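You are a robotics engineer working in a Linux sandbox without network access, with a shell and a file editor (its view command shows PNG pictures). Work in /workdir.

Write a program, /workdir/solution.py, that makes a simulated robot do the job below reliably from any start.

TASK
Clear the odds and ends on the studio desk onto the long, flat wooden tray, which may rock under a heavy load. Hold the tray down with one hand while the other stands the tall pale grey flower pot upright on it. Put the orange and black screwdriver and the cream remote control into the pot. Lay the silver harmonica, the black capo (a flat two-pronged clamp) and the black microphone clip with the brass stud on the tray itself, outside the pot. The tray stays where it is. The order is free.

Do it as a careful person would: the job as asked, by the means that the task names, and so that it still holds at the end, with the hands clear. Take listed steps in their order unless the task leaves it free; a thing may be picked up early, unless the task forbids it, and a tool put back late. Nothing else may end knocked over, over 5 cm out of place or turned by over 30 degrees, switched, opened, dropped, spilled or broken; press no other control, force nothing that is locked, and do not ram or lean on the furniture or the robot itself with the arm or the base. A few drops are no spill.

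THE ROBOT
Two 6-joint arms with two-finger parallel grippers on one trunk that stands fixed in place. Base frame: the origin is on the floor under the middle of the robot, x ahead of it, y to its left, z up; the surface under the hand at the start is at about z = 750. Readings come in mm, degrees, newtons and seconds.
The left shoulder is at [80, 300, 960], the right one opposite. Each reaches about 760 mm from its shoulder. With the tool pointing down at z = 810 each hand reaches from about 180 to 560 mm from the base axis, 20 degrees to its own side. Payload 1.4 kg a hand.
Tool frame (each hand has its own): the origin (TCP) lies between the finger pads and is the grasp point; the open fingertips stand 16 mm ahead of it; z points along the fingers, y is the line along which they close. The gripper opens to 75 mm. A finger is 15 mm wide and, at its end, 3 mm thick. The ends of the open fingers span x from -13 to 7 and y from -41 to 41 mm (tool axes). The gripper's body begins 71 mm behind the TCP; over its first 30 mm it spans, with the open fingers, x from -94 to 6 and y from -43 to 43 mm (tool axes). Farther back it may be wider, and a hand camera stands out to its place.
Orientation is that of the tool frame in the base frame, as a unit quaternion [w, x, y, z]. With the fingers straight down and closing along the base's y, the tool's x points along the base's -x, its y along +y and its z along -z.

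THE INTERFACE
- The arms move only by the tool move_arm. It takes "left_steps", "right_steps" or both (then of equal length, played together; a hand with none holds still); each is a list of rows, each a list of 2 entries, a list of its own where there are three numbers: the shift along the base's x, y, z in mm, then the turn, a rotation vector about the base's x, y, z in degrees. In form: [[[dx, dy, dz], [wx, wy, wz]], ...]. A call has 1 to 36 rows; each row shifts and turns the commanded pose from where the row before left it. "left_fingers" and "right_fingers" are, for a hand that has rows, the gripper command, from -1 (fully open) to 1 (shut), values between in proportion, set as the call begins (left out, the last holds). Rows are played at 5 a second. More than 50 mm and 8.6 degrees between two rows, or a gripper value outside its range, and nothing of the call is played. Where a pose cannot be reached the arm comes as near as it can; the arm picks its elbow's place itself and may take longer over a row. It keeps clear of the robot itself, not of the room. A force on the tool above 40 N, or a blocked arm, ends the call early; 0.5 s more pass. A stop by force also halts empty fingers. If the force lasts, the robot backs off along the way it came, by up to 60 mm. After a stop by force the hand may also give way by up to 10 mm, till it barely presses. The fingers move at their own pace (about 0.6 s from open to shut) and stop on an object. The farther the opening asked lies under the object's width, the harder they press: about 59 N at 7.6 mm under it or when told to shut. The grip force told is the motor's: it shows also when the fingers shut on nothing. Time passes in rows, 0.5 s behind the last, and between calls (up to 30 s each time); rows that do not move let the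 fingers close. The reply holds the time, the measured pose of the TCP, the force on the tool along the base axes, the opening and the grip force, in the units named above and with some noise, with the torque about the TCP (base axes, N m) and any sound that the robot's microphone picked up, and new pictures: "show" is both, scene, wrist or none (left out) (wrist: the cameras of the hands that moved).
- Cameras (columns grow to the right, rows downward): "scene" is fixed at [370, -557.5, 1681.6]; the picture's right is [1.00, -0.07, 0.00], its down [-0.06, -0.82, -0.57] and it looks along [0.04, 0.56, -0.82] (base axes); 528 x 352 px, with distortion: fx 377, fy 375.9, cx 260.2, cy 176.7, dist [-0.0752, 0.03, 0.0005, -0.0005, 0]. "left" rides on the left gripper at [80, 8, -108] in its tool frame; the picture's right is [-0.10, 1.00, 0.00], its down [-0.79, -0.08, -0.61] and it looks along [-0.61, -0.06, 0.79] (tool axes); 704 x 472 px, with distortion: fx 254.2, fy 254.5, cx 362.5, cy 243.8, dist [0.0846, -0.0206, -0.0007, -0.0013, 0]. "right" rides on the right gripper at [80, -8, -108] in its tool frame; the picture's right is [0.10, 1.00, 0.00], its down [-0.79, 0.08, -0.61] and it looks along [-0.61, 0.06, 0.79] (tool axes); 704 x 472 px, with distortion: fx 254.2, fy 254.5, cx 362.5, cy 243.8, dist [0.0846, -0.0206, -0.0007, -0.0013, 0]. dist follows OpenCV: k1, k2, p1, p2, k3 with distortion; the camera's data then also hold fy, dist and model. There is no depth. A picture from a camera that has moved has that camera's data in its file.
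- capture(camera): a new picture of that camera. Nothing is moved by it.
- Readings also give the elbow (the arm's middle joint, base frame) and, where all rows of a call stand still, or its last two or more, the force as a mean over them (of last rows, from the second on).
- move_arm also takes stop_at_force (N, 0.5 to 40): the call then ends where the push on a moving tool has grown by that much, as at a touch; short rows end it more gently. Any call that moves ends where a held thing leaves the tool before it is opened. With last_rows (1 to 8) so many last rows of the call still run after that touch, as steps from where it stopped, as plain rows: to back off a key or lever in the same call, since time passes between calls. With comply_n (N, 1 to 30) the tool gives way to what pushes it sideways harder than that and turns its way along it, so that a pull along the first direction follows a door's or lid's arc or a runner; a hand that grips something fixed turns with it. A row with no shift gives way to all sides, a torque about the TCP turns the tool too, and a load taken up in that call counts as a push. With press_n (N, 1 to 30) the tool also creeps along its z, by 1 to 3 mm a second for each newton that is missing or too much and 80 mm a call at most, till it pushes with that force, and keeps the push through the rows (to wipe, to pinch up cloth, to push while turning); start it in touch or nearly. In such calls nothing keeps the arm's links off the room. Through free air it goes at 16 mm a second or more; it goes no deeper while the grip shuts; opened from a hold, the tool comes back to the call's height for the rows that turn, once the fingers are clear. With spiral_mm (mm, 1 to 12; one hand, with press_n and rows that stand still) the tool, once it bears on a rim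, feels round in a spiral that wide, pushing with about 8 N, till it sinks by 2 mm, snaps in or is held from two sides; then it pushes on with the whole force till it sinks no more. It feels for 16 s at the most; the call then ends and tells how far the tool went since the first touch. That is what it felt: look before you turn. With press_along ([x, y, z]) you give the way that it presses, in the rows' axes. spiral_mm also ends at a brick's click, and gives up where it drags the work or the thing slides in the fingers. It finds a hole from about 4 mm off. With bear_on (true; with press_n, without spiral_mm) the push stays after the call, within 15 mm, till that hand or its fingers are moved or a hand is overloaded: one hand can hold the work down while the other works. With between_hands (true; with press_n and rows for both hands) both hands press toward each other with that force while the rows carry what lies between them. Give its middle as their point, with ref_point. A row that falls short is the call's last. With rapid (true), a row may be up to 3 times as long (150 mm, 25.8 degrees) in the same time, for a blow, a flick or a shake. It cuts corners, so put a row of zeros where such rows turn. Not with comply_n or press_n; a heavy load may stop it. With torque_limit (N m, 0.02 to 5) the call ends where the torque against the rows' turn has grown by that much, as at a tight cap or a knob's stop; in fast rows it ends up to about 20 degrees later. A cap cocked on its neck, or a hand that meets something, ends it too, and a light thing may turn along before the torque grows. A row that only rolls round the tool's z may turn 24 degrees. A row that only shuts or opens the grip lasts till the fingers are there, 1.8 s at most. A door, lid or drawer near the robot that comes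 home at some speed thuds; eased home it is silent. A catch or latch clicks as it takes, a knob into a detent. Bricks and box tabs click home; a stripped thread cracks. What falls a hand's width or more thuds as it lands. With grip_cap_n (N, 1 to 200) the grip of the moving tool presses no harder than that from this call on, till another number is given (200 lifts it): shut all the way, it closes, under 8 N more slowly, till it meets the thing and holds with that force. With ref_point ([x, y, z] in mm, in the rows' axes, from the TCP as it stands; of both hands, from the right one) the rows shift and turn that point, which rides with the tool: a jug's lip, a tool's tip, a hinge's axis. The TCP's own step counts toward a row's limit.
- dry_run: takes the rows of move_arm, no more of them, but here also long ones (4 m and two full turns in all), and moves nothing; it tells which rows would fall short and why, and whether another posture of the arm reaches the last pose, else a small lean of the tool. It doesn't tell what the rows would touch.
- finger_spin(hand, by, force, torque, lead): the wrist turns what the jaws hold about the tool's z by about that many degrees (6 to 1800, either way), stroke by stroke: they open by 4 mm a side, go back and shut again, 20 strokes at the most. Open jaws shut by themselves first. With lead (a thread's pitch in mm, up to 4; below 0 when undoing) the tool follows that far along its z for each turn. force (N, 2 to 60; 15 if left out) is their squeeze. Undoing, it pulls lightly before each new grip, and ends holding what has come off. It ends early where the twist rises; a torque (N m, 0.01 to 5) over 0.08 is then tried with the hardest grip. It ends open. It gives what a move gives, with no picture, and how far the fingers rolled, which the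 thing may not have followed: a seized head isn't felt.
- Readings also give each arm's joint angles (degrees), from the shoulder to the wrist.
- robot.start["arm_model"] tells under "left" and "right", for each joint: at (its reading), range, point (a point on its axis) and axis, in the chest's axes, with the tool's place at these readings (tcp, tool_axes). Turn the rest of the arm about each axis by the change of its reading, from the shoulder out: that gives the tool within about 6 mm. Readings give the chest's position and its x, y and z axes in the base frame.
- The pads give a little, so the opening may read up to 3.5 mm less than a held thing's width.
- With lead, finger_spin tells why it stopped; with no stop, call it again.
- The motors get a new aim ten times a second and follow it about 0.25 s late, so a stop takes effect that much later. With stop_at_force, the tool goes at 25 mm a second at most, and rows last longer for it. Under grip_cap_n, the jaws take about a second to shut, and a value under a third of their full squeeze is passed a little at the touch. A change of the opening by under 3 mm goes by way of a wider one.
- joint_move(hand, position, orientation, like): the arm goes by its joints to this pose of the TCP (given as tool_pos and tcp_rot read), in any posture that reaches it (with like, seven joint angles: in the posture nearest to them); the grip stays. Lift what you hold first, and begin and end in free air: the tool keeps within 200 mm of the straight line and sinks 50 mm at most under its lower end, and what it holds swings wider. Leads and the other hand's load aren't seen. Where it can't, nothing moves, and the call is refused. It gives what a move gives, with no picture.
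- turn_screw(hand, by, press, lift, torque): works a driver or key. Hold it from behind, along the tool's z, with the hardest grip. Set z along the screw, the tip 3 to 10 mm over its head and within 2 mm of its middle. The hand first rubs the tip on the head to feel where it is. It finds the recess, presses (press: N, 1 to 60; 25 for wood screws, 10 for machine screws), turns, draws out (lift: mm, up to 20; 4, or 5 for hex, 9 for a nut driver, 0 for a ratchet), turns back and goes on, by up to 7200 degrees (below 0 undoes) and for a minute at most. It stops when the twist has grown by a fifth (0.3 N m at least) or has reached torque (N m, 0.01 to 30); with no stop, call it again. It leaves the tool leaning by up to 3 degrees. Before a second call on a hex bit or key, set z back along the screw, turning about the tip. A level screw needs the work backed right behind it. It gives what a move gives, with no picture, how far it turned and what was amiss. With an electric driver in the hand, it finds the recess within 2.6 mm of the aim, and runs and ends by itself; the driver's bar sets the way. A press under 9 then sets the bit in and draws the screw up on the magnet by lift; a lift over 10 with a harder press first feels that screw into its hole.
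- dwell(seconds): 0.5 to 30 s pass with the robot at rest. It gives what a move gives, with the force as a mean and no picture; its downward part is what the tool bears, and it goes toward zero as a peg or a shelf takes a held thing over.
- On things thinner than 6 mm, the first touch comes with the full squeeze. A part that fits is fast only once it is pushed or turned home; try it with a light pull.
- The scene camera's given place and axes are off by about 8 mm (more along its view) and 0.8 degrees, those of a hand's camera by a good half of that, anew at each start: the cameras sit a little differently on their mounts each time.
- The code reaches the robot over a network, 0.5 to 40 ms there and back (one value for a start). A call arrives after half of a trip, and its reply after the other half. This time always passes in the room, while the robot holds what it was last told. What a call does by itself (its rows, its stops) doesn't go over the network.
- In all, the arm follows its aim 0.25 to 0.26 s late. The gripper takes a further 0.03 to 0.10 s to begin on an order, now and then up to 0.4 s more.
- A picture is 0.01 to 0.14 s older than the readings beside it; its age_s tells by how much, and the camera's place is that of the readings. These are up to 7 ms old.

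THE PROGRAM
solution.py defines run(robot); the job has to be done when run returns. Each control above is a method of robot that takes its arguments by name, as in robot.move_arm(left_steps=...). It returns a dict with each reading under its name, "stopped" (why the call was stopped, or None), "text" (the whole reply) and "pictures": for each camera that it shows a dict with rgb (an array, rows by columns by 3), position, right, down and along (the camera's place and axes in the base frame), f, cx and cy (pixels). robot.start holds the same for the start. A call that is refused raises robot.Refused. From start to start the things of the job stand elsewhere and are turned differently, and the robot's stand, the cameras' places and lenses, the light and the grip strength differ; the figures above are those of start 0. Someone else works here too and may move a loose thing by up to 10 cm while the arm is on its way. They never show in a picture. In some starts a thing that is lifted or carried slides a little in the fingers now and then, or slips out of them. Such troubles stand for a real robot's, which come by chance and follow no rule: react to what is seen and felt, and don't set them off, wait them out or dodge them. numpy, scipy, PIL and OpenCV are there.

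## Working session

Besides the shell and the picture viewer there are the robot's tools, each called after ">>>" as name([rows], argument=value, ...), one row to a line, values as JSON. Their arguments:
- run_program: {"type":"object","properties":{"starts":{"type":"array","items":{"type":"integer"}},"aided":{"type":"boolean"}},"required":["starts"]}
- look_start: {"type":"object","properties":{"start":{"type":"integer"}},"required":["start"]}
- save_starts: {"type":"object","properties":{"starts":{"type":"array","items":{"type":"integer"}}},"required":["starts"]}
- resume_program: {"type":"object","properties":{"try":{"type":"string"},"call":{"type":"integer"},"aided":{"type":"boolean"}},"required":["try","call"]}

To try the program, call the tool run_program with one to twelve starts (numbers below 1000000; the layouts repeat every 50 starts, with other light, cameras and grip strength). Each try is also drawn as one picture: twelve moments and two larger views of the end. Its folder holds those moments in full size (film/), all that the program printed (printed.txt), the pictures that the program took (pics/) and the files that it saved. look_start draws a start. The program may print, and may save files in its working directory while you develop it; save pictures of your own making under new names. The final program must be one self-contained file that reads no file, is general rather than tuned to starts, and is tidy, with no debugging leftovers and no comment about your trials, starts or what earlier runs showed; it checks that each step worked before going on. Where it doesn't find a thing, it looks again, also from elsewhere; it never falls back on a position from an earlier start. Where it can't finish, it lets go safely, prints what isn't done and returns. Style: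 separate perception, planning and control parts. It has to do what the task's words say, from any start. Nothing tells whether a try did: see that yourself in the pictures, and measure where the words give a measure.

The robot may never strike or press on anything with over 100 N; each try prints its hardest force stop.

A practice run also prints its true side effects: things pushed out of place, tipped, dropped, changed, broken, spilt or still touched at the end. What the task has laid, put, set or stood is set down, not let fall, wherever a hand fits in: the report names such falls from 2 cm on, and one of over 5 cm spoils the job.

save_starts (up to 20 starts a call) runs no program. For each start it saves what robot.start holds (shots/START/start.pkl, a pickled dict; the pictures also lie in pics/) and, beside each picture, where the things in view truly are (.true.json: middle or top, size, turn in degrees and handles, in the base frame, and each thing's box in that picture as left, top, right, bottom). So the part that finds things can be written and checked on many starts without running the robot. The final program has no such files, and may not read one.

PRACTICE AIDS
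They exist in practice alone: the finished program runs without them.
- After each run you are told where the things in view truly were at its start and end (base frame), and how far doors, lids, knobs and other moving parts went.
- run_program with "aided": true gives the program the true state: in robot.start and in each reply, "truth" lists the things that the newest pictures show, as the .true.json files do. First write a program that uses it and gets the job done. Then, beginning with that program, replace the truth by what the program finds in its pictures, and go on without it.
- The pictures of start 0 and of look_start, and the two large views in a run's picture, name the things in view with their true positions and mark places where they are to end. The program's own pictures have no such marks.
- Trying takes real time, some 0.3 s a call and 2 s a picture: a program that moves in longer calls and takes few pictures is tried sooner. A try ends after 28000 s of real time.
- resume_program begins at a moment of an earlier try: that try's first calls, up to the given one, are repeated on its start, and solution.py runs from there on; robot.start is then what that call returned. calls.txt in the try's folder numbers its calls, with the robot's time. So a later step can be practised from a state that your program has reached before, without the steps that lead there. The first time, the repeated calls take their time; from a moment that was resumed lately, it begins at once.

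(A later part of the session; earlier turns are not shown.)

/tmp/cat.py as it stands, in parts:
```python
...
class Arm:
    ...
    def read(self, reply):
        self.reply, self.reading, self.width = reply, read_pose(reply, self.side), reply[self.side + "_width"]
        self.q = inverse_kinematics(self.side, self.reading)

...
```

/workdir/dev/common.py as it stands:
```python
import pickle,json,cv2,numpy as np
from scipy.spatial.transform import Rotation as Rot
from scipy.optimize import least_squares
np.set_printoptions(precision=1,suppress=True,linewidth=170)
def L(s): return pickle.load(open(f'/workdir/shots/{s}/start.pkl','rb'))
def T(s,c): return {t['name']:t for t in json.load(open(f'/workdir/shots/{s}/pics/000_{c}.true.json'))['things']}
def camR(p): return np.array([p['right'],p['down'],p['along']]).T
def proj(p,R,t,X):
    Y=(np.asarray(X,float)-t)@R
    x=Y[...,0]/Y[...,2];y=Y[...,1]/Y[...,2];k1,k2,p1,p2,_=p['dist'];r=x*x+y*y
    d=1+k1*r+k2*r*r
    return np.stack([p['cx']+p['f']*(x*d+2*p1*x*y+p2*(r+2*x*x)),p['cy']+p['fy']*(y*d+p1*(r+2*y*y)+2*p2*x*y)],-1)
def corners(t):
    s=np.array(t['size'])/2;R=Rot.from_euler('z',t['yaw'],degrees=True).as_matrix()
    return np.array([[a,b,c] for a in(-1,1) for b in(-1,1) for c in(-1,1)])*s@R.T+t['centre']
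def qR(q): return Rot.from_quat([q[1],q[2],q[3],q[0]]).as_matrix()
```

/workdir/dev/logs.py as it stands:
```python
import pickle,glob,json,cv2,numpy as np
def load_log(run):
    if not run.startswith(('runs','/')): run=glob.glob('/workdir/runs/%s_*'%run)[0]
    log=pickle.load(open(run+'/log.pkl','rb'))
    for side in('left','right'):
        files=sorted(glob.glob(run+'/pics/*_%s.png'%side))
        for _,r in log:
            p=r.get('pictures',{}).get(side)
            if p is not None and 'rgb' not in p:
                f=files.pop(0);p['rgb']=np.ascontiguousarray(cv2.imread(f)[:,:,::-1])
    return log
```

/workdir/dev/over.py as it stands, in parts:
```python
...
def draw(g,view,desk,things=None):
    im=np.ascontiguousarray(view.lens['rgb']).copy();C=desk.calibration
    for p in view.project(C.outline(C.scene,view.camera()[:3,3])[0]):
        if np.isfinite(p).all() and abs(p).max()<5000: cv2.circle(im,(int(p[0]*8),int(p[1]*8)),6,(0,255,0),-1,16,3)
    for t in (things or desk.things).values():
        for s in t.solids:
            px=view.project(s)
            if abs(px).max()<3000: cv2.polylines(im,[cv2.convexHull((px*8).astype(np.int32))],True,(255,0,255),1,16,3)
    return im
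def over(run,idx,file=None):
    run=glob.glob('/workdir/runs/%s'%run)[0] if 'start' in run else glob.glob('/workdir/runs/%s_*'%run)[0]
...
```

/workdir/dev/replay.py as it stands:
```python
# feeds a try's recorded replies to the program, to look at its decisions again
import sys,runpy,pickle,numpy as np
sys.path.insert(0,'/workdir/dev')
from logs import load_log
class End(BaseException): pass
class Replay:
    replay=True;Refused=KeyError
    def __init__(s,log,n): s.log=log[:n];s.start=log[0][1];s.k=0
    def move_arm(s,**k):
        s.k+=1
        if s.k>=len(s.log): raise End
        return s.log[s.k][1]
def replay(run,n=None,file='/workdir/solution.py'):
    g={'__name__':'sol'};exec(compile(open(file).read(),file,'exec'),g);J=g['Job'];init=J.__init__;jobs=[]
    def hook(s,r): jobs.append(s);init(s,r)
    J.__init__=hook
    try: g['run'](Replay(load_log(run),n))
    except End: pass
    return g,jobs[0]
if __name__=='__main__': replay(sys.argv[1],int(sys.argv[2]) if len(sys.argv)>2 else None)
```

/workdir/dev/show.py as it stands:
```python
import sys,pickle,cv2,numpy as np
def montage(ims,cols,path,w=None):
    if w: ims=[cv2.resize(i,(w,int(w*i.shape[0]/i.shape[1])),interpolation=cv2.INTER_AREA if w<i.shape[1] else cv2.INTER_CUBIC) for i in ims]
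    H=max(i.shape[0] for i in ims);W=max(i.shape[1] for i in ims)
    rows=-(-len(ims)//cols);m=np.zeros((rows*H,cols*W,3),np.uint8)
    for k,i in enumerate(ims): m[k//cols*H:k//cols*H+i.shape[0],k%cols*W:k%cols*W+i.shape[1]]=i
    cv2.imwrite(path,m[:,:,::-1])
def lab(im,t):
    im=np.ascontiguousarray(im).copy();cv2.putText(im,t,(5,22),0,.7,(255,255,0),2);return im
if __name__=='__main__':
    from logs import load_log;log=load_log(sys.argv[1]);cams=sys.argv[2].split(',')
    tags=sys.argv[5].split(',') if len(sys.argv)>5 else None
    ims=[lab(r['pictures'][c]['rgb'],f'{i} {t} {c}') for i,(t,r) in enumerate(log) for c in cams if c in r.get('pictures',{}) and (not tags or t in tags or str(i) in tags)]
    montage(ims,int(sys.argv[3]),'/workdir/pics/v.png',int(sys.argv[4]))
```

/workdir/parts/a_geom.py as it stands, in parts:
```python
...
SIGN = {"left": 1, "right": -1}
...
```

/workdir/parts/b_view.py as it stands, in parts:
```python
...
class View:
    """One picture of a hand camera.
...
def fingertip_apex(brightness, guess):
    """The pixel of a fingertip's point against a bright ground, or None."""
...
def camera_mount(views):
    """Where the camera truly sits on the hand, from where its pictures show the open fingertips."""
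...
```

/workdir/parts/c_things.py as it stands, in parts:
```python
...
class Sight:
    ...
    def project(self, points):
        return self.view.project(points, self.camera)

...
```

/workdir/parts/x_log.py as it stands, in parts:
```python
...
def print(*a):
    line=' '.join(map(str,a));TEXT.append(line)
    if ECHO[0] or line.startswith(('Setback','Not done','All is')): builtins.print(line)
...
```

View /workdir/pics/v.png

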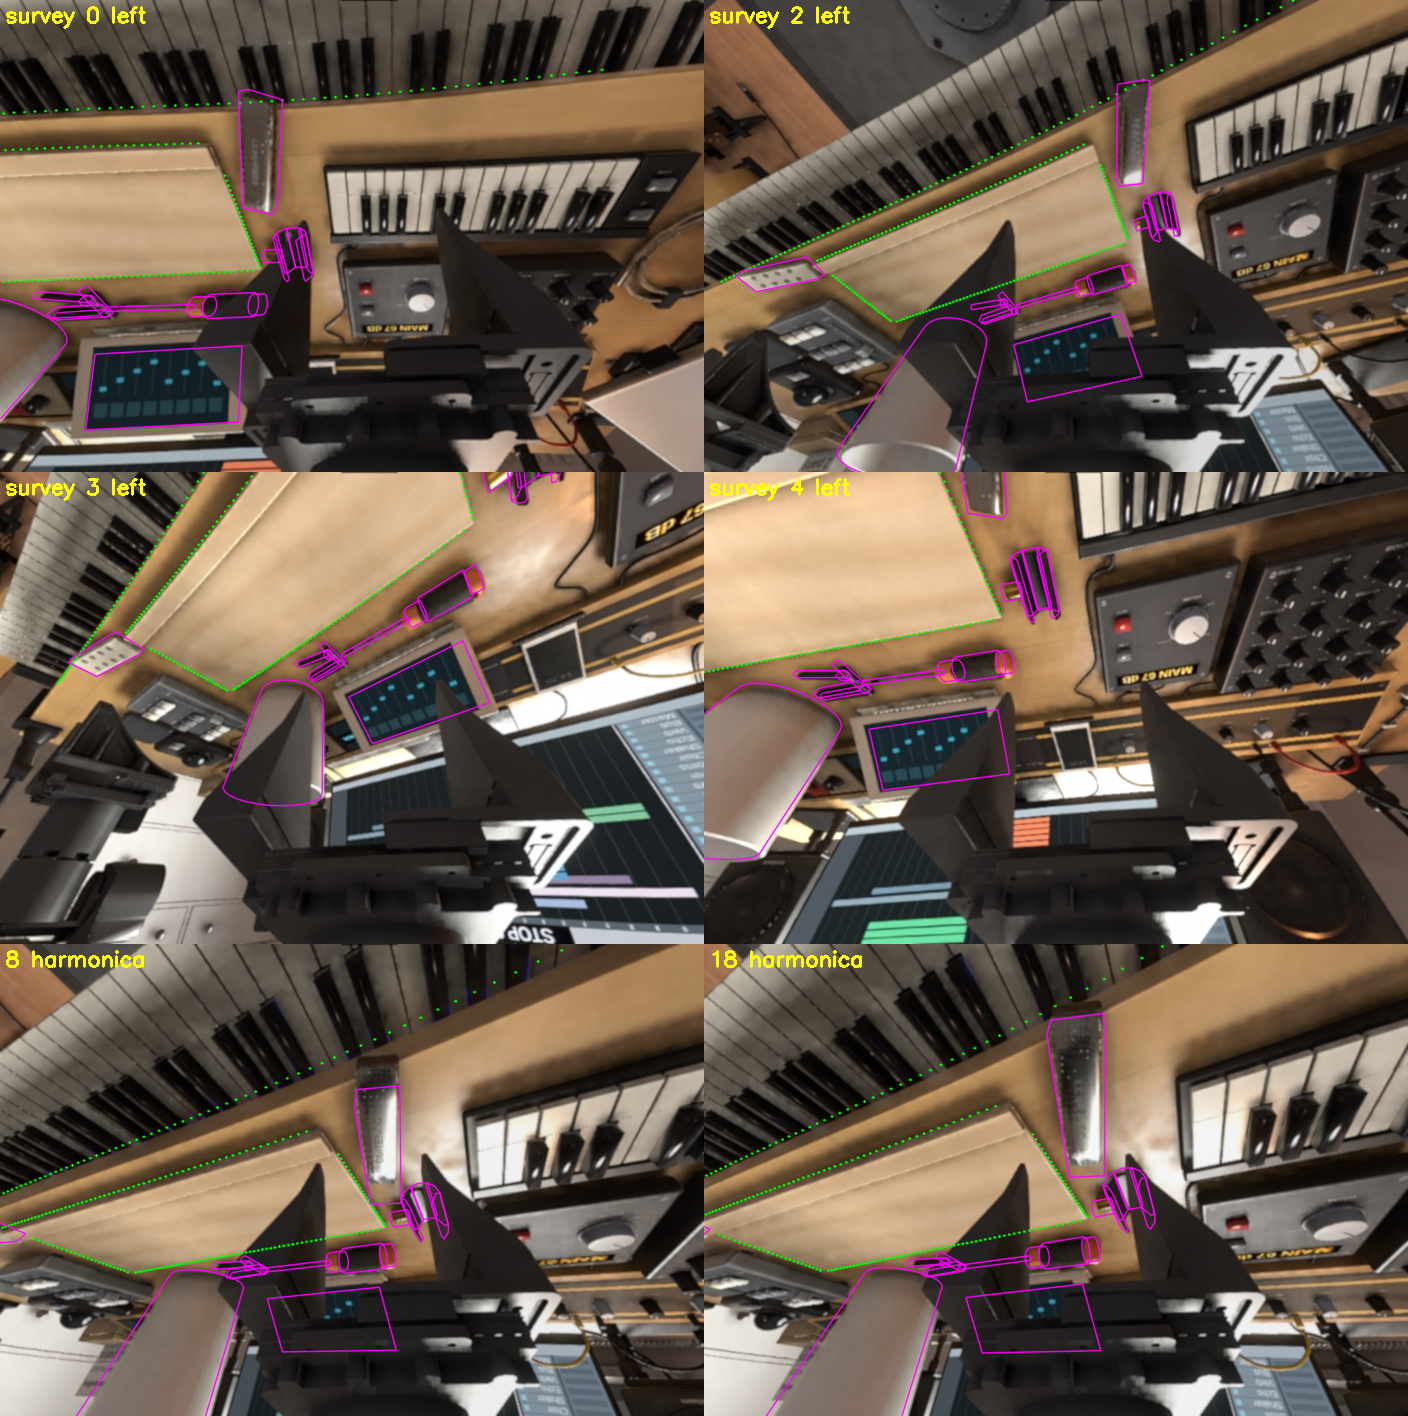

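```bash
cd /workdir && grep -h "touch\|grip" runs/015_start1/debug.txt | tr '\n' ' '; echo; for s in 39 36 25 10 44; do echo "== $s"; grep -A1 -B1 "  touch" runs/015_start$s/debug.txt | grep -v '^--' | awk '/touch/{printf "%s:%s ", side, $2} !/touch/{side=$2"-"$3}'; echo; done
cd dev && export OMP_NUM_THREADS=1 OPENBLAS_NUM_THREADS=1 && cat load.py && cat > tmount.py <<'E'
from load import *
from logs import load_log
from show import montage,lab
ims=[]
for run in sys.argv[1:]:
    V=[View(r,s) for t,r in load_log('/workdir/runs/'+run) for s in SIGN if s in r.get('pictures',{})][:8]
    for side in SIGN:
        views=[v for v in V if v.side==side];first=views[0];M=camera_mount(views)
        images=[v.lens["rgb"][...,0] for v in views];images += [np.maximum(a, b) for i, a in enumerate(images) for b in images[:i]]
        print(run,side,first.width,(M-first.given_mount)[:3,3],'cam axes',(M-first.given_mount)[:3,3]@M[:3,:3])
        for sign in(-1,1):
            tip = np.array([[5, sign * (first.width / 2 + 2.4), 16.5]]);p=first.project(tip, first.given_mount)[0];q=first.project(tip,M)[0]
            found=[fingertip_apex(i,p) for i in images];print('   ',p,[f-p for f in found if f is not None])
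            im=np.max([v.lens['rgb'] for v in views],0);x,y=np.round(p).astype(int);c=cv2.resize(im[y-30:y+30,x-40:x+40],None,fx=4,fy=4,interpolation=cv2.INTER_CUBIC)
            for pt,col in((p,(255,0,0)),(q,(0,255,0))): cv2.circle(c,tuple(np.round((pt-[x-40,y-30]+.5)*4).astype(int)),2,col,-1)
            ims.append(lab(c,run[4:]+side))
montage(ims,4,'/workdir/pics/v.png')
E
python tmount.py 015_start1 015_start36 015_start39
```

```text
  touch 8.5   touch 8.5   touch 8.3   touch 10.1   touch 10.4   touch 16.2   touch 13.5   touch 10.4   touch 12.3   touch 8.9   touch 11.8   touch 3.5   grip 8.1 of 9   touch 6.6   touch 23.6   touch 23.8   touch 23.8   touch 23.7   touch 23.7   touch 23.6 
== 39
pick_up-l:5.5 set_down-l:4.8 pick_up-l:4.3 pick_up-l:3.5 set_down-l:4.0 pick_up-l:1.3 set_down-l:3.1 hold_tray-l:2.5 hold_tray-l:2.3 set_down-r:4.6 pick_up-r:-3.2 pick_up-l:3.7 
== 36
pick_up-l:10.4 pick_up-l:11.8 pick_up-l:12.2 pick_up-l:12.1 pick_up-l:24.9 pick_up-l:10.0 pick_up-l:3.4 set_down-l:5.8 pick_up-r:4.6 set_down-r:2.1 hold_tray-l:3.7 set_down-r:6.2 hold_tray-l:3.3 hold_tray-l:3.6 hold_tray-l:3.8 hold_tray-l:4.2 hold_tray-l:3.9 
== 25
pick_up-l:-0.6 set_down-l:2.4 pick_up-l:1.1 set_down-l:2.0 pick_up-l:1.8 pick_up-l:0.3 pick_up-l:0.1 set_down-l:2.2 hold_tray-l:0.8 set_down-r:-1.1 hold_tray-l:1.5 hold_tray-l:0.4 hold_tray-l:0.9 hold_tray-l:0.8 hold_tray-l:0.7 
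== 10
pick_up-l:2.9 set_down-l:4.5 pick_up-r:2.3 hold_tray-l:3.8 set_down-r:5.3 hold_tray-l:3.9 hold_tray-l:4.0 hold_tray-l:4.1 hold_tray-l:4.3 
== 44
pick_up-l:0.7 pick_up-l:0.8 set_down-l:1.0 pick_up-l:2.1 set_down-l:2.1 pick_up-l:1.1 set_down-l:2.0 hold_tray-l:1.9 set_down-r:6.1 pick_up-r:2.5 pick_up-l:3.1 
import sys,pickle,glob,time,os
sys.path[:0]=['/workdir/dev']
from show import montage,lab
def load(*parts):
    src=''.join(open(f'/workdir/parts/{p}').read() for p in parts);open('/tmp/cat.py','w').write(src)
    g={'__name__':'sol'};exec(compile(src,'/tmp/cat.py','exec'),g);return g
def allparts(): return sorted(p for p in os.listdir('/workdir/parts') if p[0]!='x' and p.endswith('.py'))
globals().update({k:v for k,v in load(*allparts()).items() if not k.startswith('__')})
from common import T as TRUTH
np.set_printoptions(precision=1,suppress=True,linewidth=170)
def getlog(path): return pickle.load(open(path+'/log.pkl','rb'))
def truth_of(path): return TRUTH(int(path.rstrip('/').split('start')[-1])%50,'scene')
def views_of(path): 
    o=[]
    for t,r in getlog(path):
        for s in SIGN:
            if s in r.get('pictures',{}) and 'time_s' in r: v=View(r,s);v.tag=t;o.append(v)
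    return o
SURVEYS=sorted(glob.glob('/workdir/runs/011_*'))
015_start1 left 75.2 [ -8.6 -10.    9.4] cam axes [-9.1  1.7 13.3]
    [292.2 218.8] [array([11.1,  1.8]), array([10.8,  2.7]), array([11.1,  1.8]), array([10.8,  1.4]), array([11.1,  1.6]), array([10.7,  1.5]), array([11.1,  1.6]), array([10.8,  1.5])]
    [433.8 206.8] [array([ 25.8, -14.6])]
015_start1 right 74.9 [  9.7   0.3 -10.3] cam axes [  1.2  -1.3 -14.1]
    [289.9 207.5] [array([5.2, 5.7]), array([5.2, 5.7]), array([5.2, 5.7]), array([5.2, 5.7])]
    [433.7 219.8] [array([-9. ,  4.4]), array([-8.9,  4.2]), array([-8.9,  4.2]), array([-8.8,  4.1]), array([-8.9,  4.1]), array([-9. ,  4.4]), array([-8.9,  4.2]), array([28.7, -4.1])]
015_start36 left 74.9 [-2.4  3.5  0.2] cam axes [3.7 1.5 1.4]
    [291.9 220.6] [array([-7.5, -0. ]), array([-7.2, -1.2]), array([-9.6, -0.5]), array([-7.2, -0.9]), array([  2.1, -15.5])]
    [432.1 208.9] [array([-6.2, -5.2]), array([21.3, -9.2]), array([-6.2, -5.2]), array([-6.3, -5.3]), array([-6.2, -5.2])]
015_start36 right 74.6 [-6.1 -3.4  1.1] cam axes [-4.   3.9  4.4]
    [291.6 208.4] [array([ 5.1, -8.3]), array([ 5.1, -8.4]), array([ 5.1, -8.3]), array([ 5.1, -8.3])]
    [431.8 220.7] [array([ 9.3, -8.5]), array([ 9.4, -8.6]), array([ 9.7, -7.9]), array([ 9.7, -8. ]), array([ 9.2, -8. ]), array([ 9.8, -7.7]), array([ 9.6, -7.9])]
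015_start39 left 75.2 [  5.5   3.8 -11.6] cam axes [  3.2   2.5 -12.8]
    [292.7 219.8] [array([ 0.7, -2.7]), array([ 0.8, -3. ]), array([-27.4, -20.4]), array([ 0.7, -2.8]), array([ 0.8, -2.8]), array([ 0.8, -3. ]), array([ 0.9, -2.7]), array([ 1. , -2.8]), array([ 1.4, -2.6])]
    [435.3 207.7] [array([-12. ,  -0.4]), array([-12. ,  -0.4]), array([-12. ,  -0.5]), array([-12. ,  -0.2]), array([-12. ,  -0.2])]
015_start39 right 74.9 [-4.7  4.1  7.2] cam axes [ 3.7 -0.4  8.8]
    [291.9 208.1] [array([-12. ,  -1.7]), array([-12.9,  -1.9]), array([-12.2,  -1.7]), array([-12.9,  -1.9]), array([-12.2,  -1.7]), array([-12.3,  -1.7]), array([-12. ,  -1.7]), array([-12.9,  -1.9]), array([-12.2,  -1.7])]
    [432.7 220. ] [array([-1.9, -0.7]), array([-2.2, -0.1]), array([-14.8,  -9.9]), array([-2.2, -0.7]), array([-2.1, -0.4]), array([-2.1, -0.8]), array([-2.1, -0.7]), array([-2.1, -0.4]), array([-2.3, -1.9])]
```

View /workdir/pics/v.png

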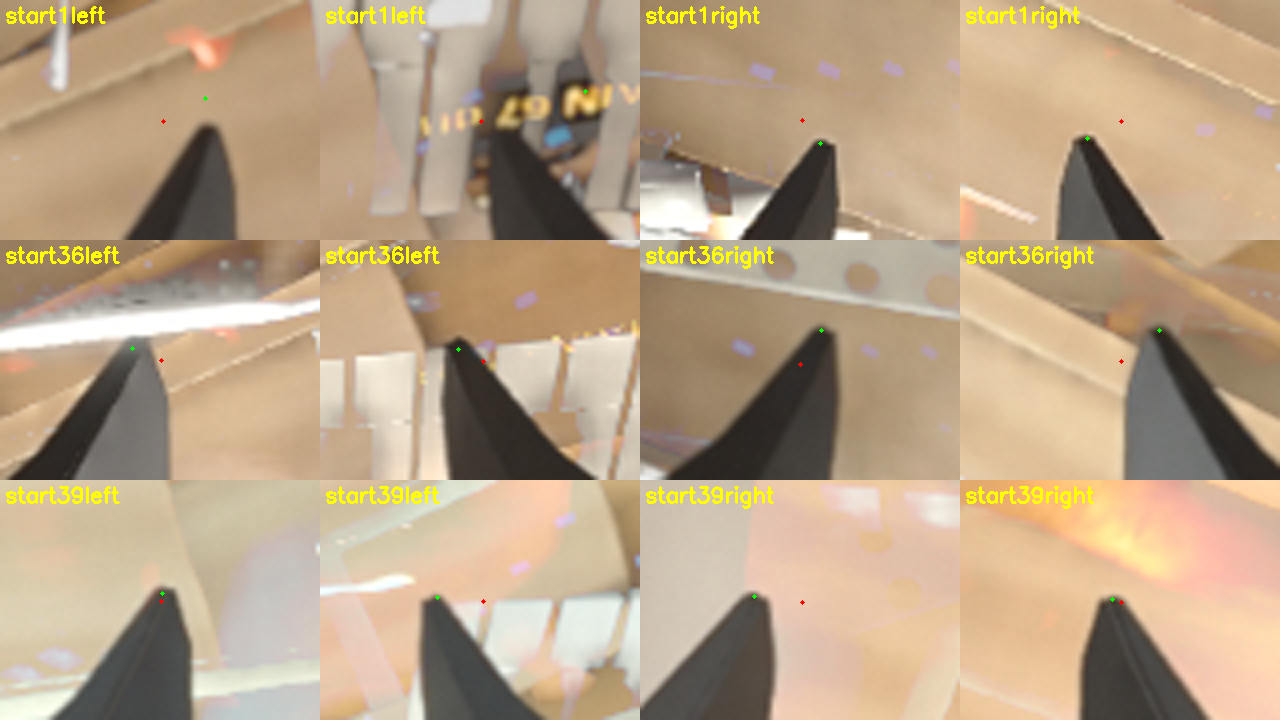

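```bash
cd /workdir && for s in 25 36 10; do echo "== $s"; grep -n "find pot" runs/015_start$s/debug.txt | head -1; awk '/^plan pot/{f=1} f{print; n++} n>27{exit}' runs/015_start$s/debug.txt | cut -c1-150; done
```

```text
== 25
7:  find pot [ 572.  -219.5    0. ] q0.78 v0
plan pot -110.0 right 1.9 w9 o52 skew0 [572 -288 915 y0 l42 t0] 1.3s
    66 hold_tray l t203 [421 28 842 y0 l0 t0] e [ 3.  -2.7  8.5 -0.7 -0.9 -0.3] w 0.2 b [ 1  0 -3 -3  0  0]
    67 hold_tray l t204 [420 29 790 y0 l0 t0] e [ 2.2 -2.3  4.6 -0.3 -0.6 -0.2] w 0.2 b [ 1  0 -3 -3  0  0]
    68 hold_tray l t207 [420 29 774 y0 l0 t0] e [ 2.2 -1.9  7.8 -0.5 -0.6  0.2] w 0.2 b [ 1  0 -3 -3  0  0]
  touch 0.8
    70 approach r t212 [573 -284 975 y0 l41 t0] e [ 1.4  4.3  0.1  0.4  0.3 -0. ] w 52.0 b [ 1  6 -4 -4 -1  1]
  find pot [ 582.5 -222.     0. ] q0.87 v0 pic 70 own [0. 0. 0. 0. 0. 0.]
    71 pick_up r t215 [582 -291 913 y0 l41 t0] e [ 0.1 -0.3 -1.8  0.1  0.4 -0. ] w 52.0 b [ 1  6 -4 -4 -1  1]
  grip 8.9 of 9
    73 pick_up r t220 [584 -290 946 y0 l40 t0] e [  1.4  -1.1 -11.7  -0.    0.9   0.4] w 8.9 b [ 1 -7 -6  1  4  1]
    74 transfer r t224 [429 -230 971 y11 l42 t0] e [-0.4 -5.1  3.9 -0.4 -0.6 -0.6] w 8.9 b [ 7 -7 -6  1  4  4]
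    75 set_down r t226 [426 -224 938 y12 l42 t0] e [-2.7  1.1  4.1  0.1 -0.3  0. ] w 8.9 b [ 7 -7 -6  1  4  4]
    76 set_down r t228 [429 -224 921 y11 l42 t0] e [-0.   1.4  6.1  0.  -0.7 -0.1] w 8.9 b [ 7 -7 -6  1  4  4]
  touch -1.1
    77 set_down r t230 [429 -225 920 y12 l42 t0] e [-0.5 -1.4 -1.5 -0.1  0.1  0.1] w 8.9 b [ 1  6 -4 -4 -1  1]
    79 set_down r t234 [429 -226 978 y11 l42 t0] e [ 0.1 -1.  -2.5  0.   0.1 -0.1] w 45.4 b [ 1  6 -8  2 -1  1]
  find pot None pic 80 own [0. 0. 0. 0. 0. 0.]
    81 release_tray l t238 [419 29 811 y0 l0 t-1] e [ -0.8  -0.3 -22.6  -0.4   0.3  -0. ] w 0.2 b [ 1  0 -3 -3  0  0]
    82 release_tray l t240 [421 29 832 y0 l0 t-1] e [ 1.4  0.2  1.5  0.  -0.   0.1] w 0.2 b [ 1 -3 -3 -3  0  0]
    83 park l t243 [310 332 906 y0 l5 t0] e [ 1.   2.3  6.   0.6 -0.8  0. ] w 0.2 b [ 1 -3  2 -8  0  0]
    84 seek r t245 [403 -165 1026 y54 l11 t-14] e [ 1.5  0.4 -1.  -0.2  0.1  0.1] w 75.1 b [ 1  6 -8  2 -1  1]
  find pot [ 501.5 -175.     0. ] q0.52 v0 pic 84 own [-0.6  0.6  0.2 -0.  -0.1 -0. ]
Setback: the pot is not on the tray
    85 seek r t248 [434 -199 1008 y77 l8 t-15] e [ 0.6  0.6  0.3 -0.2  0.3  0.1] w 75.1 b [ 0  1 -2 -4 -1  1]
  find pot [ 463. -129.    0.] q0.75 v0 pic 85 own [ 0.4 -0.3  0.2 -0.1 -0.   0.1]
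plan pot -110.0 right 1.9 w9 o52 skew0 [480 -195 915 y14 l42 t0] 1.4s
    86 park r t255 [233 -301 920 y0 l5 t0] e [-1.7 -1.8  0.2  0.  -0.4  0. ] w 75.1 b [ 2  1 -2 -4 -1  7]
    87 hold_tray l t259 [441 28 839 y0 l0 t0] e [ 3.1 -3.1  5.3 -0.7 -0.7 -0.3] w 0.2 b [ 1 -2  5 -8  0  2]
== 36
7:  find pot [ 673. -221.    0.] q0.69 v0
plan pot -110.0 right 1.4 w9 o52 skew0 [673 -290 915 y0 l48 t0] 1.1s
    74 park r t294 [236 -301 924 y0 l6 t0] e [ 1.7 -1.2  4.9 -0.2 -1.6  0.2] w 56.4 b [ 1 -9  2 -2  0  3]
    75 hold_tray l t296 [477 137 831 y30 l0 t-1] e [-4.  -5.4 -2.6 -0.8 -1.4  0.1] w 0.0 b [  8   7 -18   2  11   9]
    76 hold_tray l t298 [480 141 784 y30 l0 t0] e [-1.  -1.3 -1.5  0.   0.3  0.4] w 0.0 b [  8   7 -18   2  11   9]
    77 hold_tray l t300 [481 141 777 y30 l0 t0] e [ 0.9 -1.2 10.7 -0.1  0.   0.6] w 0.0 b [  8   7 -18   2  11   9]
  touch 3.7
    79 approach r t306 [668 -287 984 y0 l48 t0] e [-3.9  2.   9.2  0.  -0.7  0. ] w 52.1 b [ 1 -9  2 -2  0  3]
  find pot [ 691.5 -218.     0. ] q0.76 v0 pic 79 own [0. 0. 0. 0. 0. 0.]
    80 pick_up r t309 [696 -286 918 y0 l48 t0] e [ 4.8  0.9  3.6 -0.  -0.8 -0.1] w 52.1 b [ 1 -9  2 -2  0  3]
  grip 11.0 of 9
    82 pick_up r t315 [698 -276 961 y0 l48 t1] e [ 2.5  2.4 -3.5  0.8  0.  -0. ] w 10.7 b [ 1 -9  6 -2  0 -4]
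    83 transfer r t320 [531 -227 957 y8 l47 t0] e [  1.6  -0.3 -10.7  -0.3   0.9   0.1] w 10.7 b [  1 -23   6  -2   0  -2]
    84 set_down r t321 [529 -227 937 y8 l48 t0] e [-0.   0.1  2.6  0.  -0.1  0.3] w 10.7 b [  1 -23   6  -2   0  -2]
    85 set_down r t323 [533 -224 929 y8 l49 t0] e [ 4.   2.2 13.3  0.8 -1.7  0.3] w 10.7 b [  1 -23   6  -2   0  -2]
  touch 6.2
    86 set_down r t325 [532 -226 928 y8 l49 t0] e [-1.  -1.  -1.1 -0.2  0.1 -0.1] w 10.6 b [ 1 -9  2 -2  0  3]
    88 set_down r t328 [539 -225 984 y8 l50 t0] e [ 5.7  0.3 -4.4  0.2 -0.6 -0.1] w 44.5 b [  1 -19   0  16   0   2]
  find pot [ 547.9 -165.1    0. ] q0.84 v0 pic 89 own [0. 0. 0. 0. 0. 0.]
    90 release_tray l t333 [479 142 821 y30 l0 t0] e [ -3.2   0.8 -15.6   0.    0.4   0.2] w 0.0 b [  8   7 -18   2  11   9]
    91 release_tray l t335 [478 142 841 y30 l0 t0] e [-0.5  0.1 -0.1  0.1  0.1  0.1] w 0.0 b [  8   7 -18   2  11   8]
Setback: the pot is not on the tray
    92 park l t337 [316 334 901 y0 l4 t1] e [7.  4.8 1.6 1.  0.1 0.1] w 0.0 b [  8   7 -18   2  11   8]
    93 seek r t341 [474 -189 1008 y77 l8 t-15] e [-2.  -1.2  2.1 -0.1 -0.3 -0.3] w 74.6 b [  1 -12  -6  18   0   0]
  find pot [ 607. -153.    0.] q0.61 v0 pic 93 own [ 2.  -0.2  0.7 -0.1 -0.1 -0. ]
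plan pot -110.0 right 1.8 w9 o52 skew0 [618 -220 915 y10 l42 t0] 0.8s
    94 park r t347 [237 -300 918 y0 l5 t0] e [ 2.1 -0.8 -1.4 -0.1 -0.2  0.5] w 74.6 b [  1 -16  -6  18   0   5]
    95 hold_tray l t350 [475 138 834 y30 l0 t0] e [-5.5 -4.1  1.1 -0.4 -0.5  0. ] w 0.0 b [  8   7 -18   2  11   8]
    96 hold_tray l t351 [479 139 783 y30 l0 t0] e [-1.9 -3.3 -2.4 -0.2 -0.2  0.1] w 0.0 b [  8   7 -18   2  11   8]
== 10
7:  find pot [ 617.  -171.5    0. ] q0.79 v0
plan pot -110.0 right 1.9 w9 o52 skew0 [593 -106 915 y20 l42 t0] 1.2s
Setback: there is no free way for the right arm
    32 seek r t180 [556 -157 1018 y101 l-3 t-18] e [ 2.5 -1.2  2.9  0.3  0.  -0.3] w 74.6 b [-3  3 -8  5 -2 -1]
  find pot [ 610.5 -149.     0. ] q0.66 v0 pic 32 own [ 0.7  1.4  0.7  0.3 -0.1  0.1]
 (ahead) harmonica -110.0 None 0.6s
 (ahead) harmonica -110.0 None 0.5s
 (ahead) harmonica -140.0 None 0.5s
 (ahead) harmonica -140.0 None 0.5s
 (ahead) harmonica -60.0 None 0.5s
 (ahead) harmonica -60.0 None 0.5s
plan pot -110.0 right 1.8 w9 o52 skew0 [622 -216 915 y10 l42 t0] 1.5s
    33 park r t194 [231 -304 922 y0 l4 t0] e [-3.9 -4.9  2.2  0.8  0.5  0.1] w 74.6 b [-3  3 -8  5 -2 -1]
    34 hold_tray l t197 [466 109 838 y0 l0 t0] e [ 3.5  0.2  4.8  0.2 -0.1 -0.5] w 0.0 b [ -1 -10   5  -2   1   3]
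    35 hold_tray l t199 [460 109 779 y0 l0 t0] e [-2.1  0.6 -6.3  0.2  0.5  0. ] w 0.0 b [ -1 -10   5  -2   1   3]
    36 hold_tray l t201 [461 110 777 y0 l0 t0] e [-1.7  1.4 10.9  0.1  0.8  0. ] w 0.0 b [ -1 -10   5  -2   1   3]
  touch 3.8
    38 approach r t206 [623 -214 973 y9 l42 t0] e [ 0.6  2.9 -0.9  0.9 -0.2 -0. ] w 51.7 b [ -3   3 -12   7  -2  -2]
  find pot [ 622.  -164.5    0. ] q0.82 v0 pic 38 own [0. 0. 0. 0. 0. 0.]
    39 pick_up r t209 [635 -232 914 y10 l42 t0] e [ 1.2 -0.1 -0.6  0.4 -0.3  0. ] w 51.7 b [ -3   3 -12   7  -2  -2]
  grip 7.7 of 9
    41 pick_up r t215 [638 -233 951 y9 l42 t1] e [ 2.5 -0.5 -8.3  0.6 -0.2  0.1] w 7.5 b [ -3  -2 -24  28   4  -4]
    42 transfer r t220 [476 -176 973 y13 l42 t0] e [ 0.4  0.7  5.   0.  -0.  -0.5] w 7.5 b [ -3  -2 -14  17   4  -4]
    43 set_down r t222 [477 -178 935 y13 l41 t0] e [ 1.4 -1.2  0.6 -0.   0.1 -0.4] w 7.5 b [ -3  -2 -14  17   4  -4]
    44 set_down r t224 [482 -173 928 y14 l43 t0] e [ 5.9  3.6 12.7  0.8 -1.3  0.2] w 7.5 b [ -3  -2 -14  17   4  -4]
  touch 5.3
    45 set_down r t226 [481 -174 927 y14 l43 t0] e [-0.6 -0.7 -1.2 -0.1  0.1  0.1] w 7.4 b [ -3   3 -12   7  -2  -2]
    47 set_down r t230 [486 -173 988 y14 l44 t0] e [ 4.1  0.6  0.9  0.5 -0.6  0.1] w 44.4 b [ -3  -1 -12  16  -2  -2]
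  find pot [ 483.9 -117.7    0. ] q0.59 v0 pic 48 own [0. 0. 0. 0. 0. 0.]
```

View /workdir/runs/015_start25/film.png

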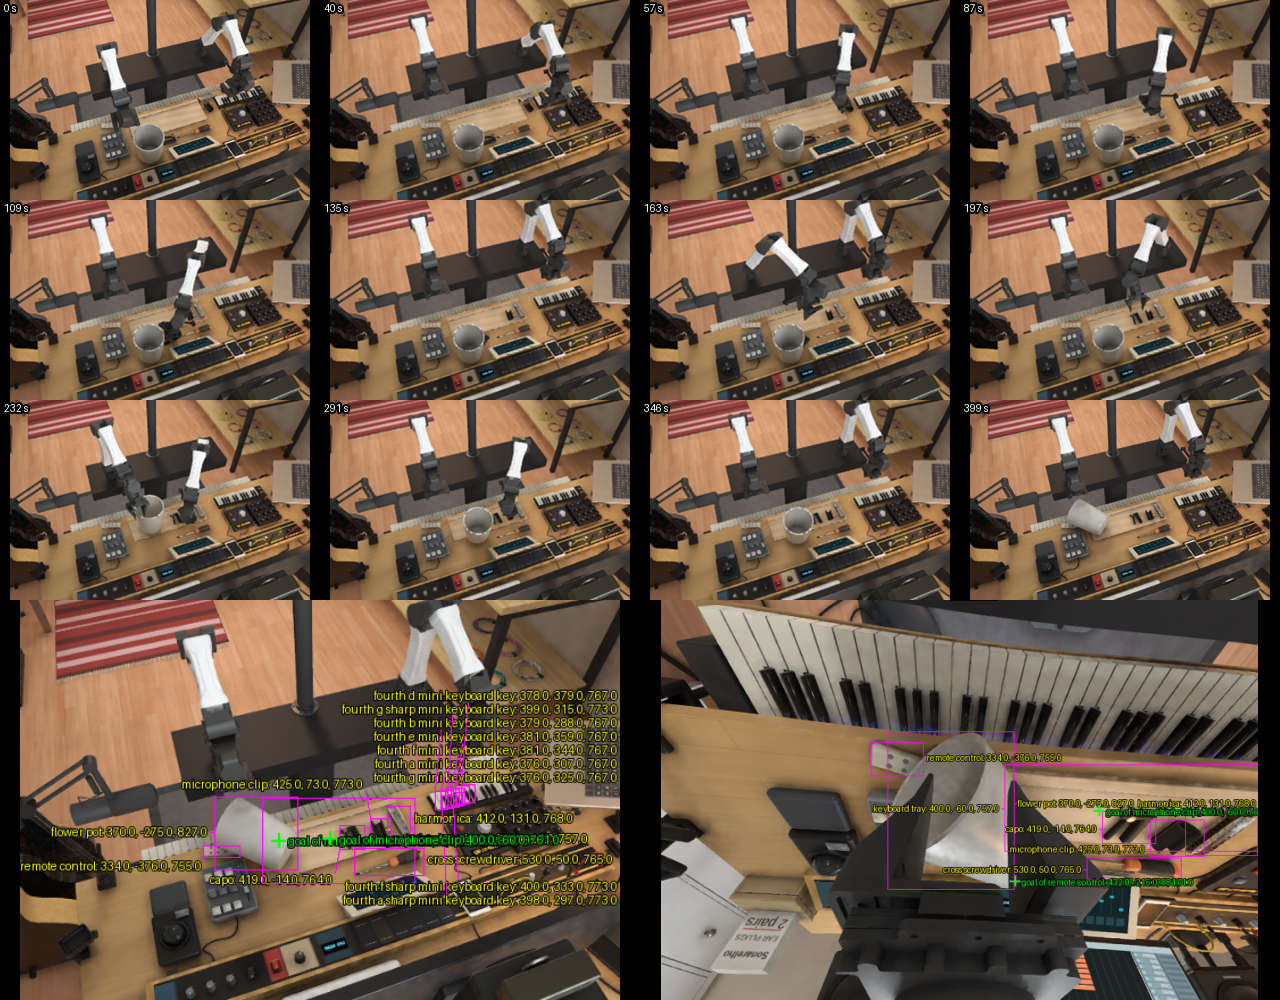

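```bash
cd /workdir/dev && export OMP_NUM_THREADS=1 OPENBLAS_NUM_THREADS=1 && python - <<'E'
import re
s=open('over.py').read()
s=s.replace("            if abs(px).max()<3000: cv2.polylines(im,[cv2.convexHull((px*8).astype(np.int32))],True,(255,0,255),1,16,3)\n","""            if abs(px).max()<3000: cv2.polylines(im,[cv2.convexHull((px*8).astype(np.int32))],True,(255,0,255),1,16,3)
            if t.name=='pot': cv2.polylines(im,[(px[24:]*8).astype(np.int32)],True,(255,0,0),1,16,3)
""")
open('over.py','w').write(s)
E
cat > /tmp/o3.py <<'E'
import sys;sys.path.insert(0,'/workdir/dev')
from over import *
from multiprocessing import Pool
def one(a): return [lab(i,' '*14+a[0]) for i in over(a[0],[int(x) for x in a[1].split(',')])[2].values()]
if __name__=='__main__':
    cv2.setNumThreads(1)
    with Pool(2) as p: ims=sum(p.map(one,[a.split(':') for a in sys.argv[3:]],1),[])
    montage(ims,int(sys.argv[1]),'/workdir/pics/v.png',int(sys.argv[2]))
E
cp /tmp/o3.py overs.py; python overs.py 3 560 015_start25:70,80,84,85 015_start36:79,89,93 015_start10:38,48
```

```text
(no output)
```

View /workdir/pics/v.png

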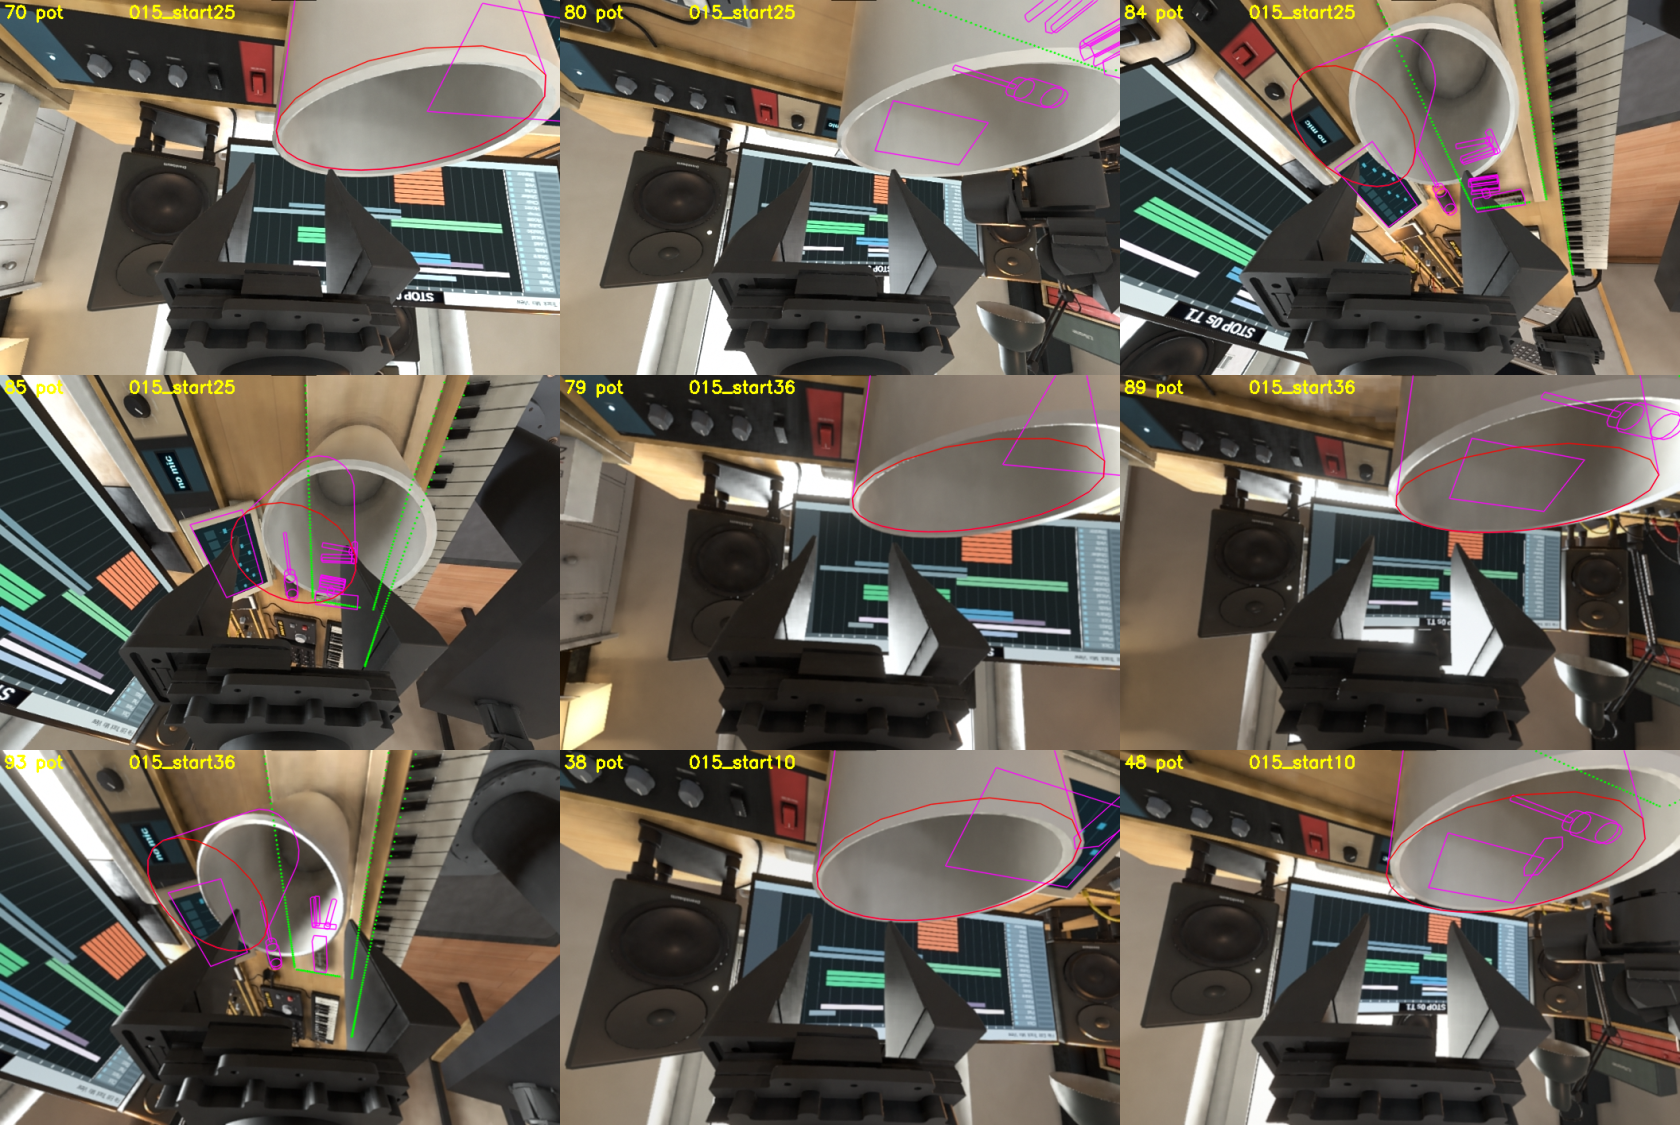

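```bash
cd /workdir && ls runs/*/log.pkl | tr '\n' ' '; echo; sed -n 7,14p runs/015_start10/debug.txt; grep -v "ahead" runs/015_start10/debug.txt | sed -n 30,68p | cut -c1-150; echo ==44; grep -B12 -A8 "^Setback" runs/015_start44/debug.txt | cut -c1-150
```

```text
runs/004_start5/log.pkl runs/005_start9/log.pkl runs/006_start5/log.pkl runs/007_start5/log.pkl runs/008_start5/log.pkl runs/009_start5/log.pkl runs/010_start5/log.pkl runs/011_start23/log.pkl runs/011_start36/log.pkl runs/011_start39/log.pkl runs/011_start4/log.pkl runs/011_start44/log.pkl runs/011_start9/log.pkl runs/013_start5/log.pkl runs/014_start1/log.pkl runs/014_start3/log.pkl runs/014_start4/log.pkl runs/014_start9/log.pkl runs/015_start1/log.pkl runs/015_start10/log.pkl runs/015_start25/log.pkl runs/015_start36/log.pkl runs/015_start39/log.pkl runs/015_start44/log.pkl 
  find pot [ 617.  -171.5    0. ] q0.79 v0
  find screwdriver [575.   95.5 269.5] q0.75 v0
  find clip [496.2 260.3  -2.3] q0.81 v0
  find capo [571.  -50.   -2.4] q0.81 v0
  find remote [ 382.9 -316.8   89.5] q0.88 v0
  find harmonica None
  find tablet [683.5  37.    0. ] q0.94 v0
tray [447.  -10.8   0.  345.1] -1
  touch 4.5
    18 set_down l t91 [459 162 778 y-89 l-5 t1] e [ 0.3 -0.1  0.4 -0.2 -0.2 -0. ] w 54.3 b [ -1 -10   5  -4   1  -1]
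    20 set_down l t95 [462 162 841 y-89 l-5 t1] e [ 1.1  0.4  2.7 -0.2 -0.3 -0. ] w 75.0 b [ -1 -10   5  -4   1  -1]
  find clip [456.4 169.    0.7] q0.87 v0 pic 21 own [-0.9 -0.1 -0.2  0.   0.  -0.1]
plan capo -110.0 right 1.2 w9 o30 skew0 [552 -63 770 y76 l6 t-12] 0.8s
    22 park l t130 [311 332 900 y0 l5 t0] e [ 1.1  2.   0.2  0.2 -0.9 -0. ] w 75.0 b [ -1 -10   5  -2   1   3]
    23 approach r t134 [554 -66 829 y76 l5 t-11] e [ 2.  -3.  -1.  -0.4  0.5 -0.1] w 49.7 b [ -3  -1  15 -12  -2  -1]
  find capo [580.3 -42.2  -2.4] q0.82 v0 pic 23 own [-0.   0.   0.8  0.   0.3 -0. ]
    24 pick_up r t137 [559 -60 776 y76 l5 t-11] e [-2.7 -4.6 -5.4 -0.1  0.6 -0.1] w 29.9 b [ -3  -1  15 -12  -2  -1]
    25 pick_up r t138 [558 -60 772 y76 l5 t-11] e [-3.3 -4.8  9.  -0.7  0.6 -0.1] w 30.2 b [ -3  -1  15 -12  -2  -1]
  touch 2.3
  grip 8.2 of 9
    27 pick_up r t143 [562 -60 809 y76 l5 t-12] e [ 0.7 -2.9 -6.4 -0.2 -0.1 -0.1] w 0.1 b [-3 -1 -5  5 -2 -1]
Setback: the capo slipped out
    !! 28 stopped in row 1 (right hand): the held thing left the tool; the commanded pose is now the measured one []
Setback: stopped in row 1 (right hand): the held thing left the tool; the commanded pose is now the measured one
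    29 recover r t144 [561 -60 807 y76 l5 t-12] e [-1.1 -1.1 -2.  -0.2  0.4 -0.1] w 0.1 b [-3 -1 -5  5 -2 -1]
    31 recover r t148 [561 -63 857 y76 l5 t-12] e [-0.4 -1.9  2.2 -0.1  0.1 -0. ] w 29.9 b [-3  3 -8  5 -2 -1]
Setback: there is no free way for the right arm
Setback: there is no free way for the right arm
Setback: there is no free way for the right arm
Setback: there is no free way for the right arm
Setback: there is no free way for the right arm
plan pot -110.0 right 1.9 w9 o52 skew0 [593 -106 915 y20 l42 t0] 1.2s
Setback: there is no free way for the right arm
    32 seek r t180 [556 -157 1018 y101 l-3 t-18] e [ 2.5 -1.2  2.9  0.3  0.  -0.3] w 74.6 b [-3  3 -8  5 -2 -1]
  find pot [ 610.5 -149.     0. ] q0.66 v0 pic 32 own [ 0.7  1.4  0.7  0.3 -0.1  0.1]
plan pot -110.0 right 1.8 w9 o52 skew0 [622 -216 915 y10 l42 t0] 1.5s
    33 park r t194 [231 -304 922 y0 l4 t0] e [-3.9 -4.9  2.2  0.8  0.5  0.1] w 74.6 b [-3  3 -8  5 -2 -1]
    34 hold_tray l t197 [466 109 838 y0 l0 t0] e [ 3.5  0.2  4.8  0.2 -0.1 -0.5] w 0.0 b [ -1 -10   5  -2   1   3]
    35 hold_tray l t199 [460 109 779 y0 l0 t0] e [-2.1  0.6 -6.3  0.2  0.5  0. ] w 0.0 b [ -1 -10   5  -2   1   3]
    36 hold_tray l t201 [461 110 777 y0 l0 t0] e [-1.7  1.4 10.9  0.1  0.8  0. ] w 0.0 b [ -1 -10   5  -2   1   3]
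  touch 3.8
    38 approach r t206 [623 -214 973 y9 l42 t0] e [ 0.6  2.9 -0.9  0.9 -0.2 -0. ] w 51.7 b [ -3   3 -12   7  -2  -2]
  find pot [ 622.  -164.5    0. ] q0.82 v0 pic 38 own [0. 0. 0. 0. 0. 0.]
    39 pick_up r t209 [635 -232 914 y10 l42 t0] e [ 1.2 -0.1 -0.6  0.4 -0.3  0. ] w 51.7 b [ -3   3 -12   7  -2  -2]
  grip 7.7 of 9
    41 pick_up r t215 [638 -233 951 y9 l42 t1] e [ 2.5 -0.5 -8.3  0.6 -0.2  0.1] w 7.5 b [ -3  -2 -24  28   4  -4]
    42 transfer r t220 [476 -176 973 y13 l42 t0] e [ 0.4  0.7  5.   0.  -0.  -0.5] w 7.5 b [ -3  -2 -14  17   4  -4]
==44
  find remote [ 389.7 -312.7   76.9] q0.88 v0
  find harmonica [405.1 314.9 182.6] q0.77 v0
  find tablet [681.5  89.    0. ] q0.95 v0
tray [447.3  40.1   0.  344.9] -1
plan harmonica -110.0 left 2.3 w28 o58 skew0 [369 313 767 y2 l24 t0] 1.8s
    7 park r t42 [235 -299 920 y0 l5 t0] e [ 1.   0.3  1.   0.2 -0.7  0.4] w 75.0 b [ 0 -3  0 -3 -2  0]
    8 approach l t44 [369 314 827 y2 l23 t0] e [ 0.4  0.9 -0.3  0.2  0.3  0. ] w 57.9 b [ 0 -1  1 -3  0 -1]
  find harmonica [407.3 315.  182.6] q0.81 v0 pic 8 own [-1.6  0.6  0.2 -0.1 -0.1 -0.1]
    9 pick_up l t47 [370 313 778 y2 l24 t0] e [-1.   0.6 -0.8  0.2 -0.  -0.3] w 57.9 b [ 0 -1  1 -3  0 -1]
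    10 pick_up l t49 [369 313 768 y2 l23 t0] e [-1.9  0.4  7.6  0.4  0.1 -0.2] w 58.0 b [ 0 -1  1 -3  0 -1]
  touch 0.7
    !! 11 stopped in row 1 (left hand): the force on the tool passed its limit at 40 N (the readings are from after the stop); the commanded pose is n
Setback: stopped in row 1 (left hand): the force on the tool passed its limit at 40 N (the readings are from after the stop); the commanded pose is no
    12 recover l t50 [370 313 769 y2 l24 t0] e [ 0.  0.  0. -0. -0. -0.] w 48.0 b [ 0 -1  1 -3  0 -1]
    14 recover l t54 [370 312 829 y2 l24 t0] e [-0.3 -0.4 -0.8 -0.  -0.  -0. ] w 58.1 b [ 0 -2 -1  0  0 -1]
    15 seek l t56 [451 307 902 y27 l1 t-5] e [-0.7  2.2  0.6  0.6  0.   0.1] w 75.2 b [ 0  0 -2  0 -6  0]
  find harmonica [405.1 317.2 182.6] q0.83 v0 pic 15 own [-0.3  0.6 -0.1  0.1  0.1 -0.1]
plan harmonica -110.0 left 2.2 w28 o58 skew0 [369 315 767 y2 l24 t0] 1.4s
    16 approach l t65 [369 315 827 y2 l23 t0] e [ 0.7 -0.4 -0.3 -0.3  0.  -0. ] w 58.0 b [ 1 -2  0  0 -3  0]
  find harmonica [406.  315.7 182.6] q0.78 v0 pic 16 own [-1.1  1.4 -0.  -0.2 -0.1  0. ]
    17 pick_up l t67 [366 313 777 y2 l23 t0] e [-3.6 -0.7 -2.1 -0.   0.5  0.1] w 58.0 b [ 1 -2  0  0 -3  0]
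```

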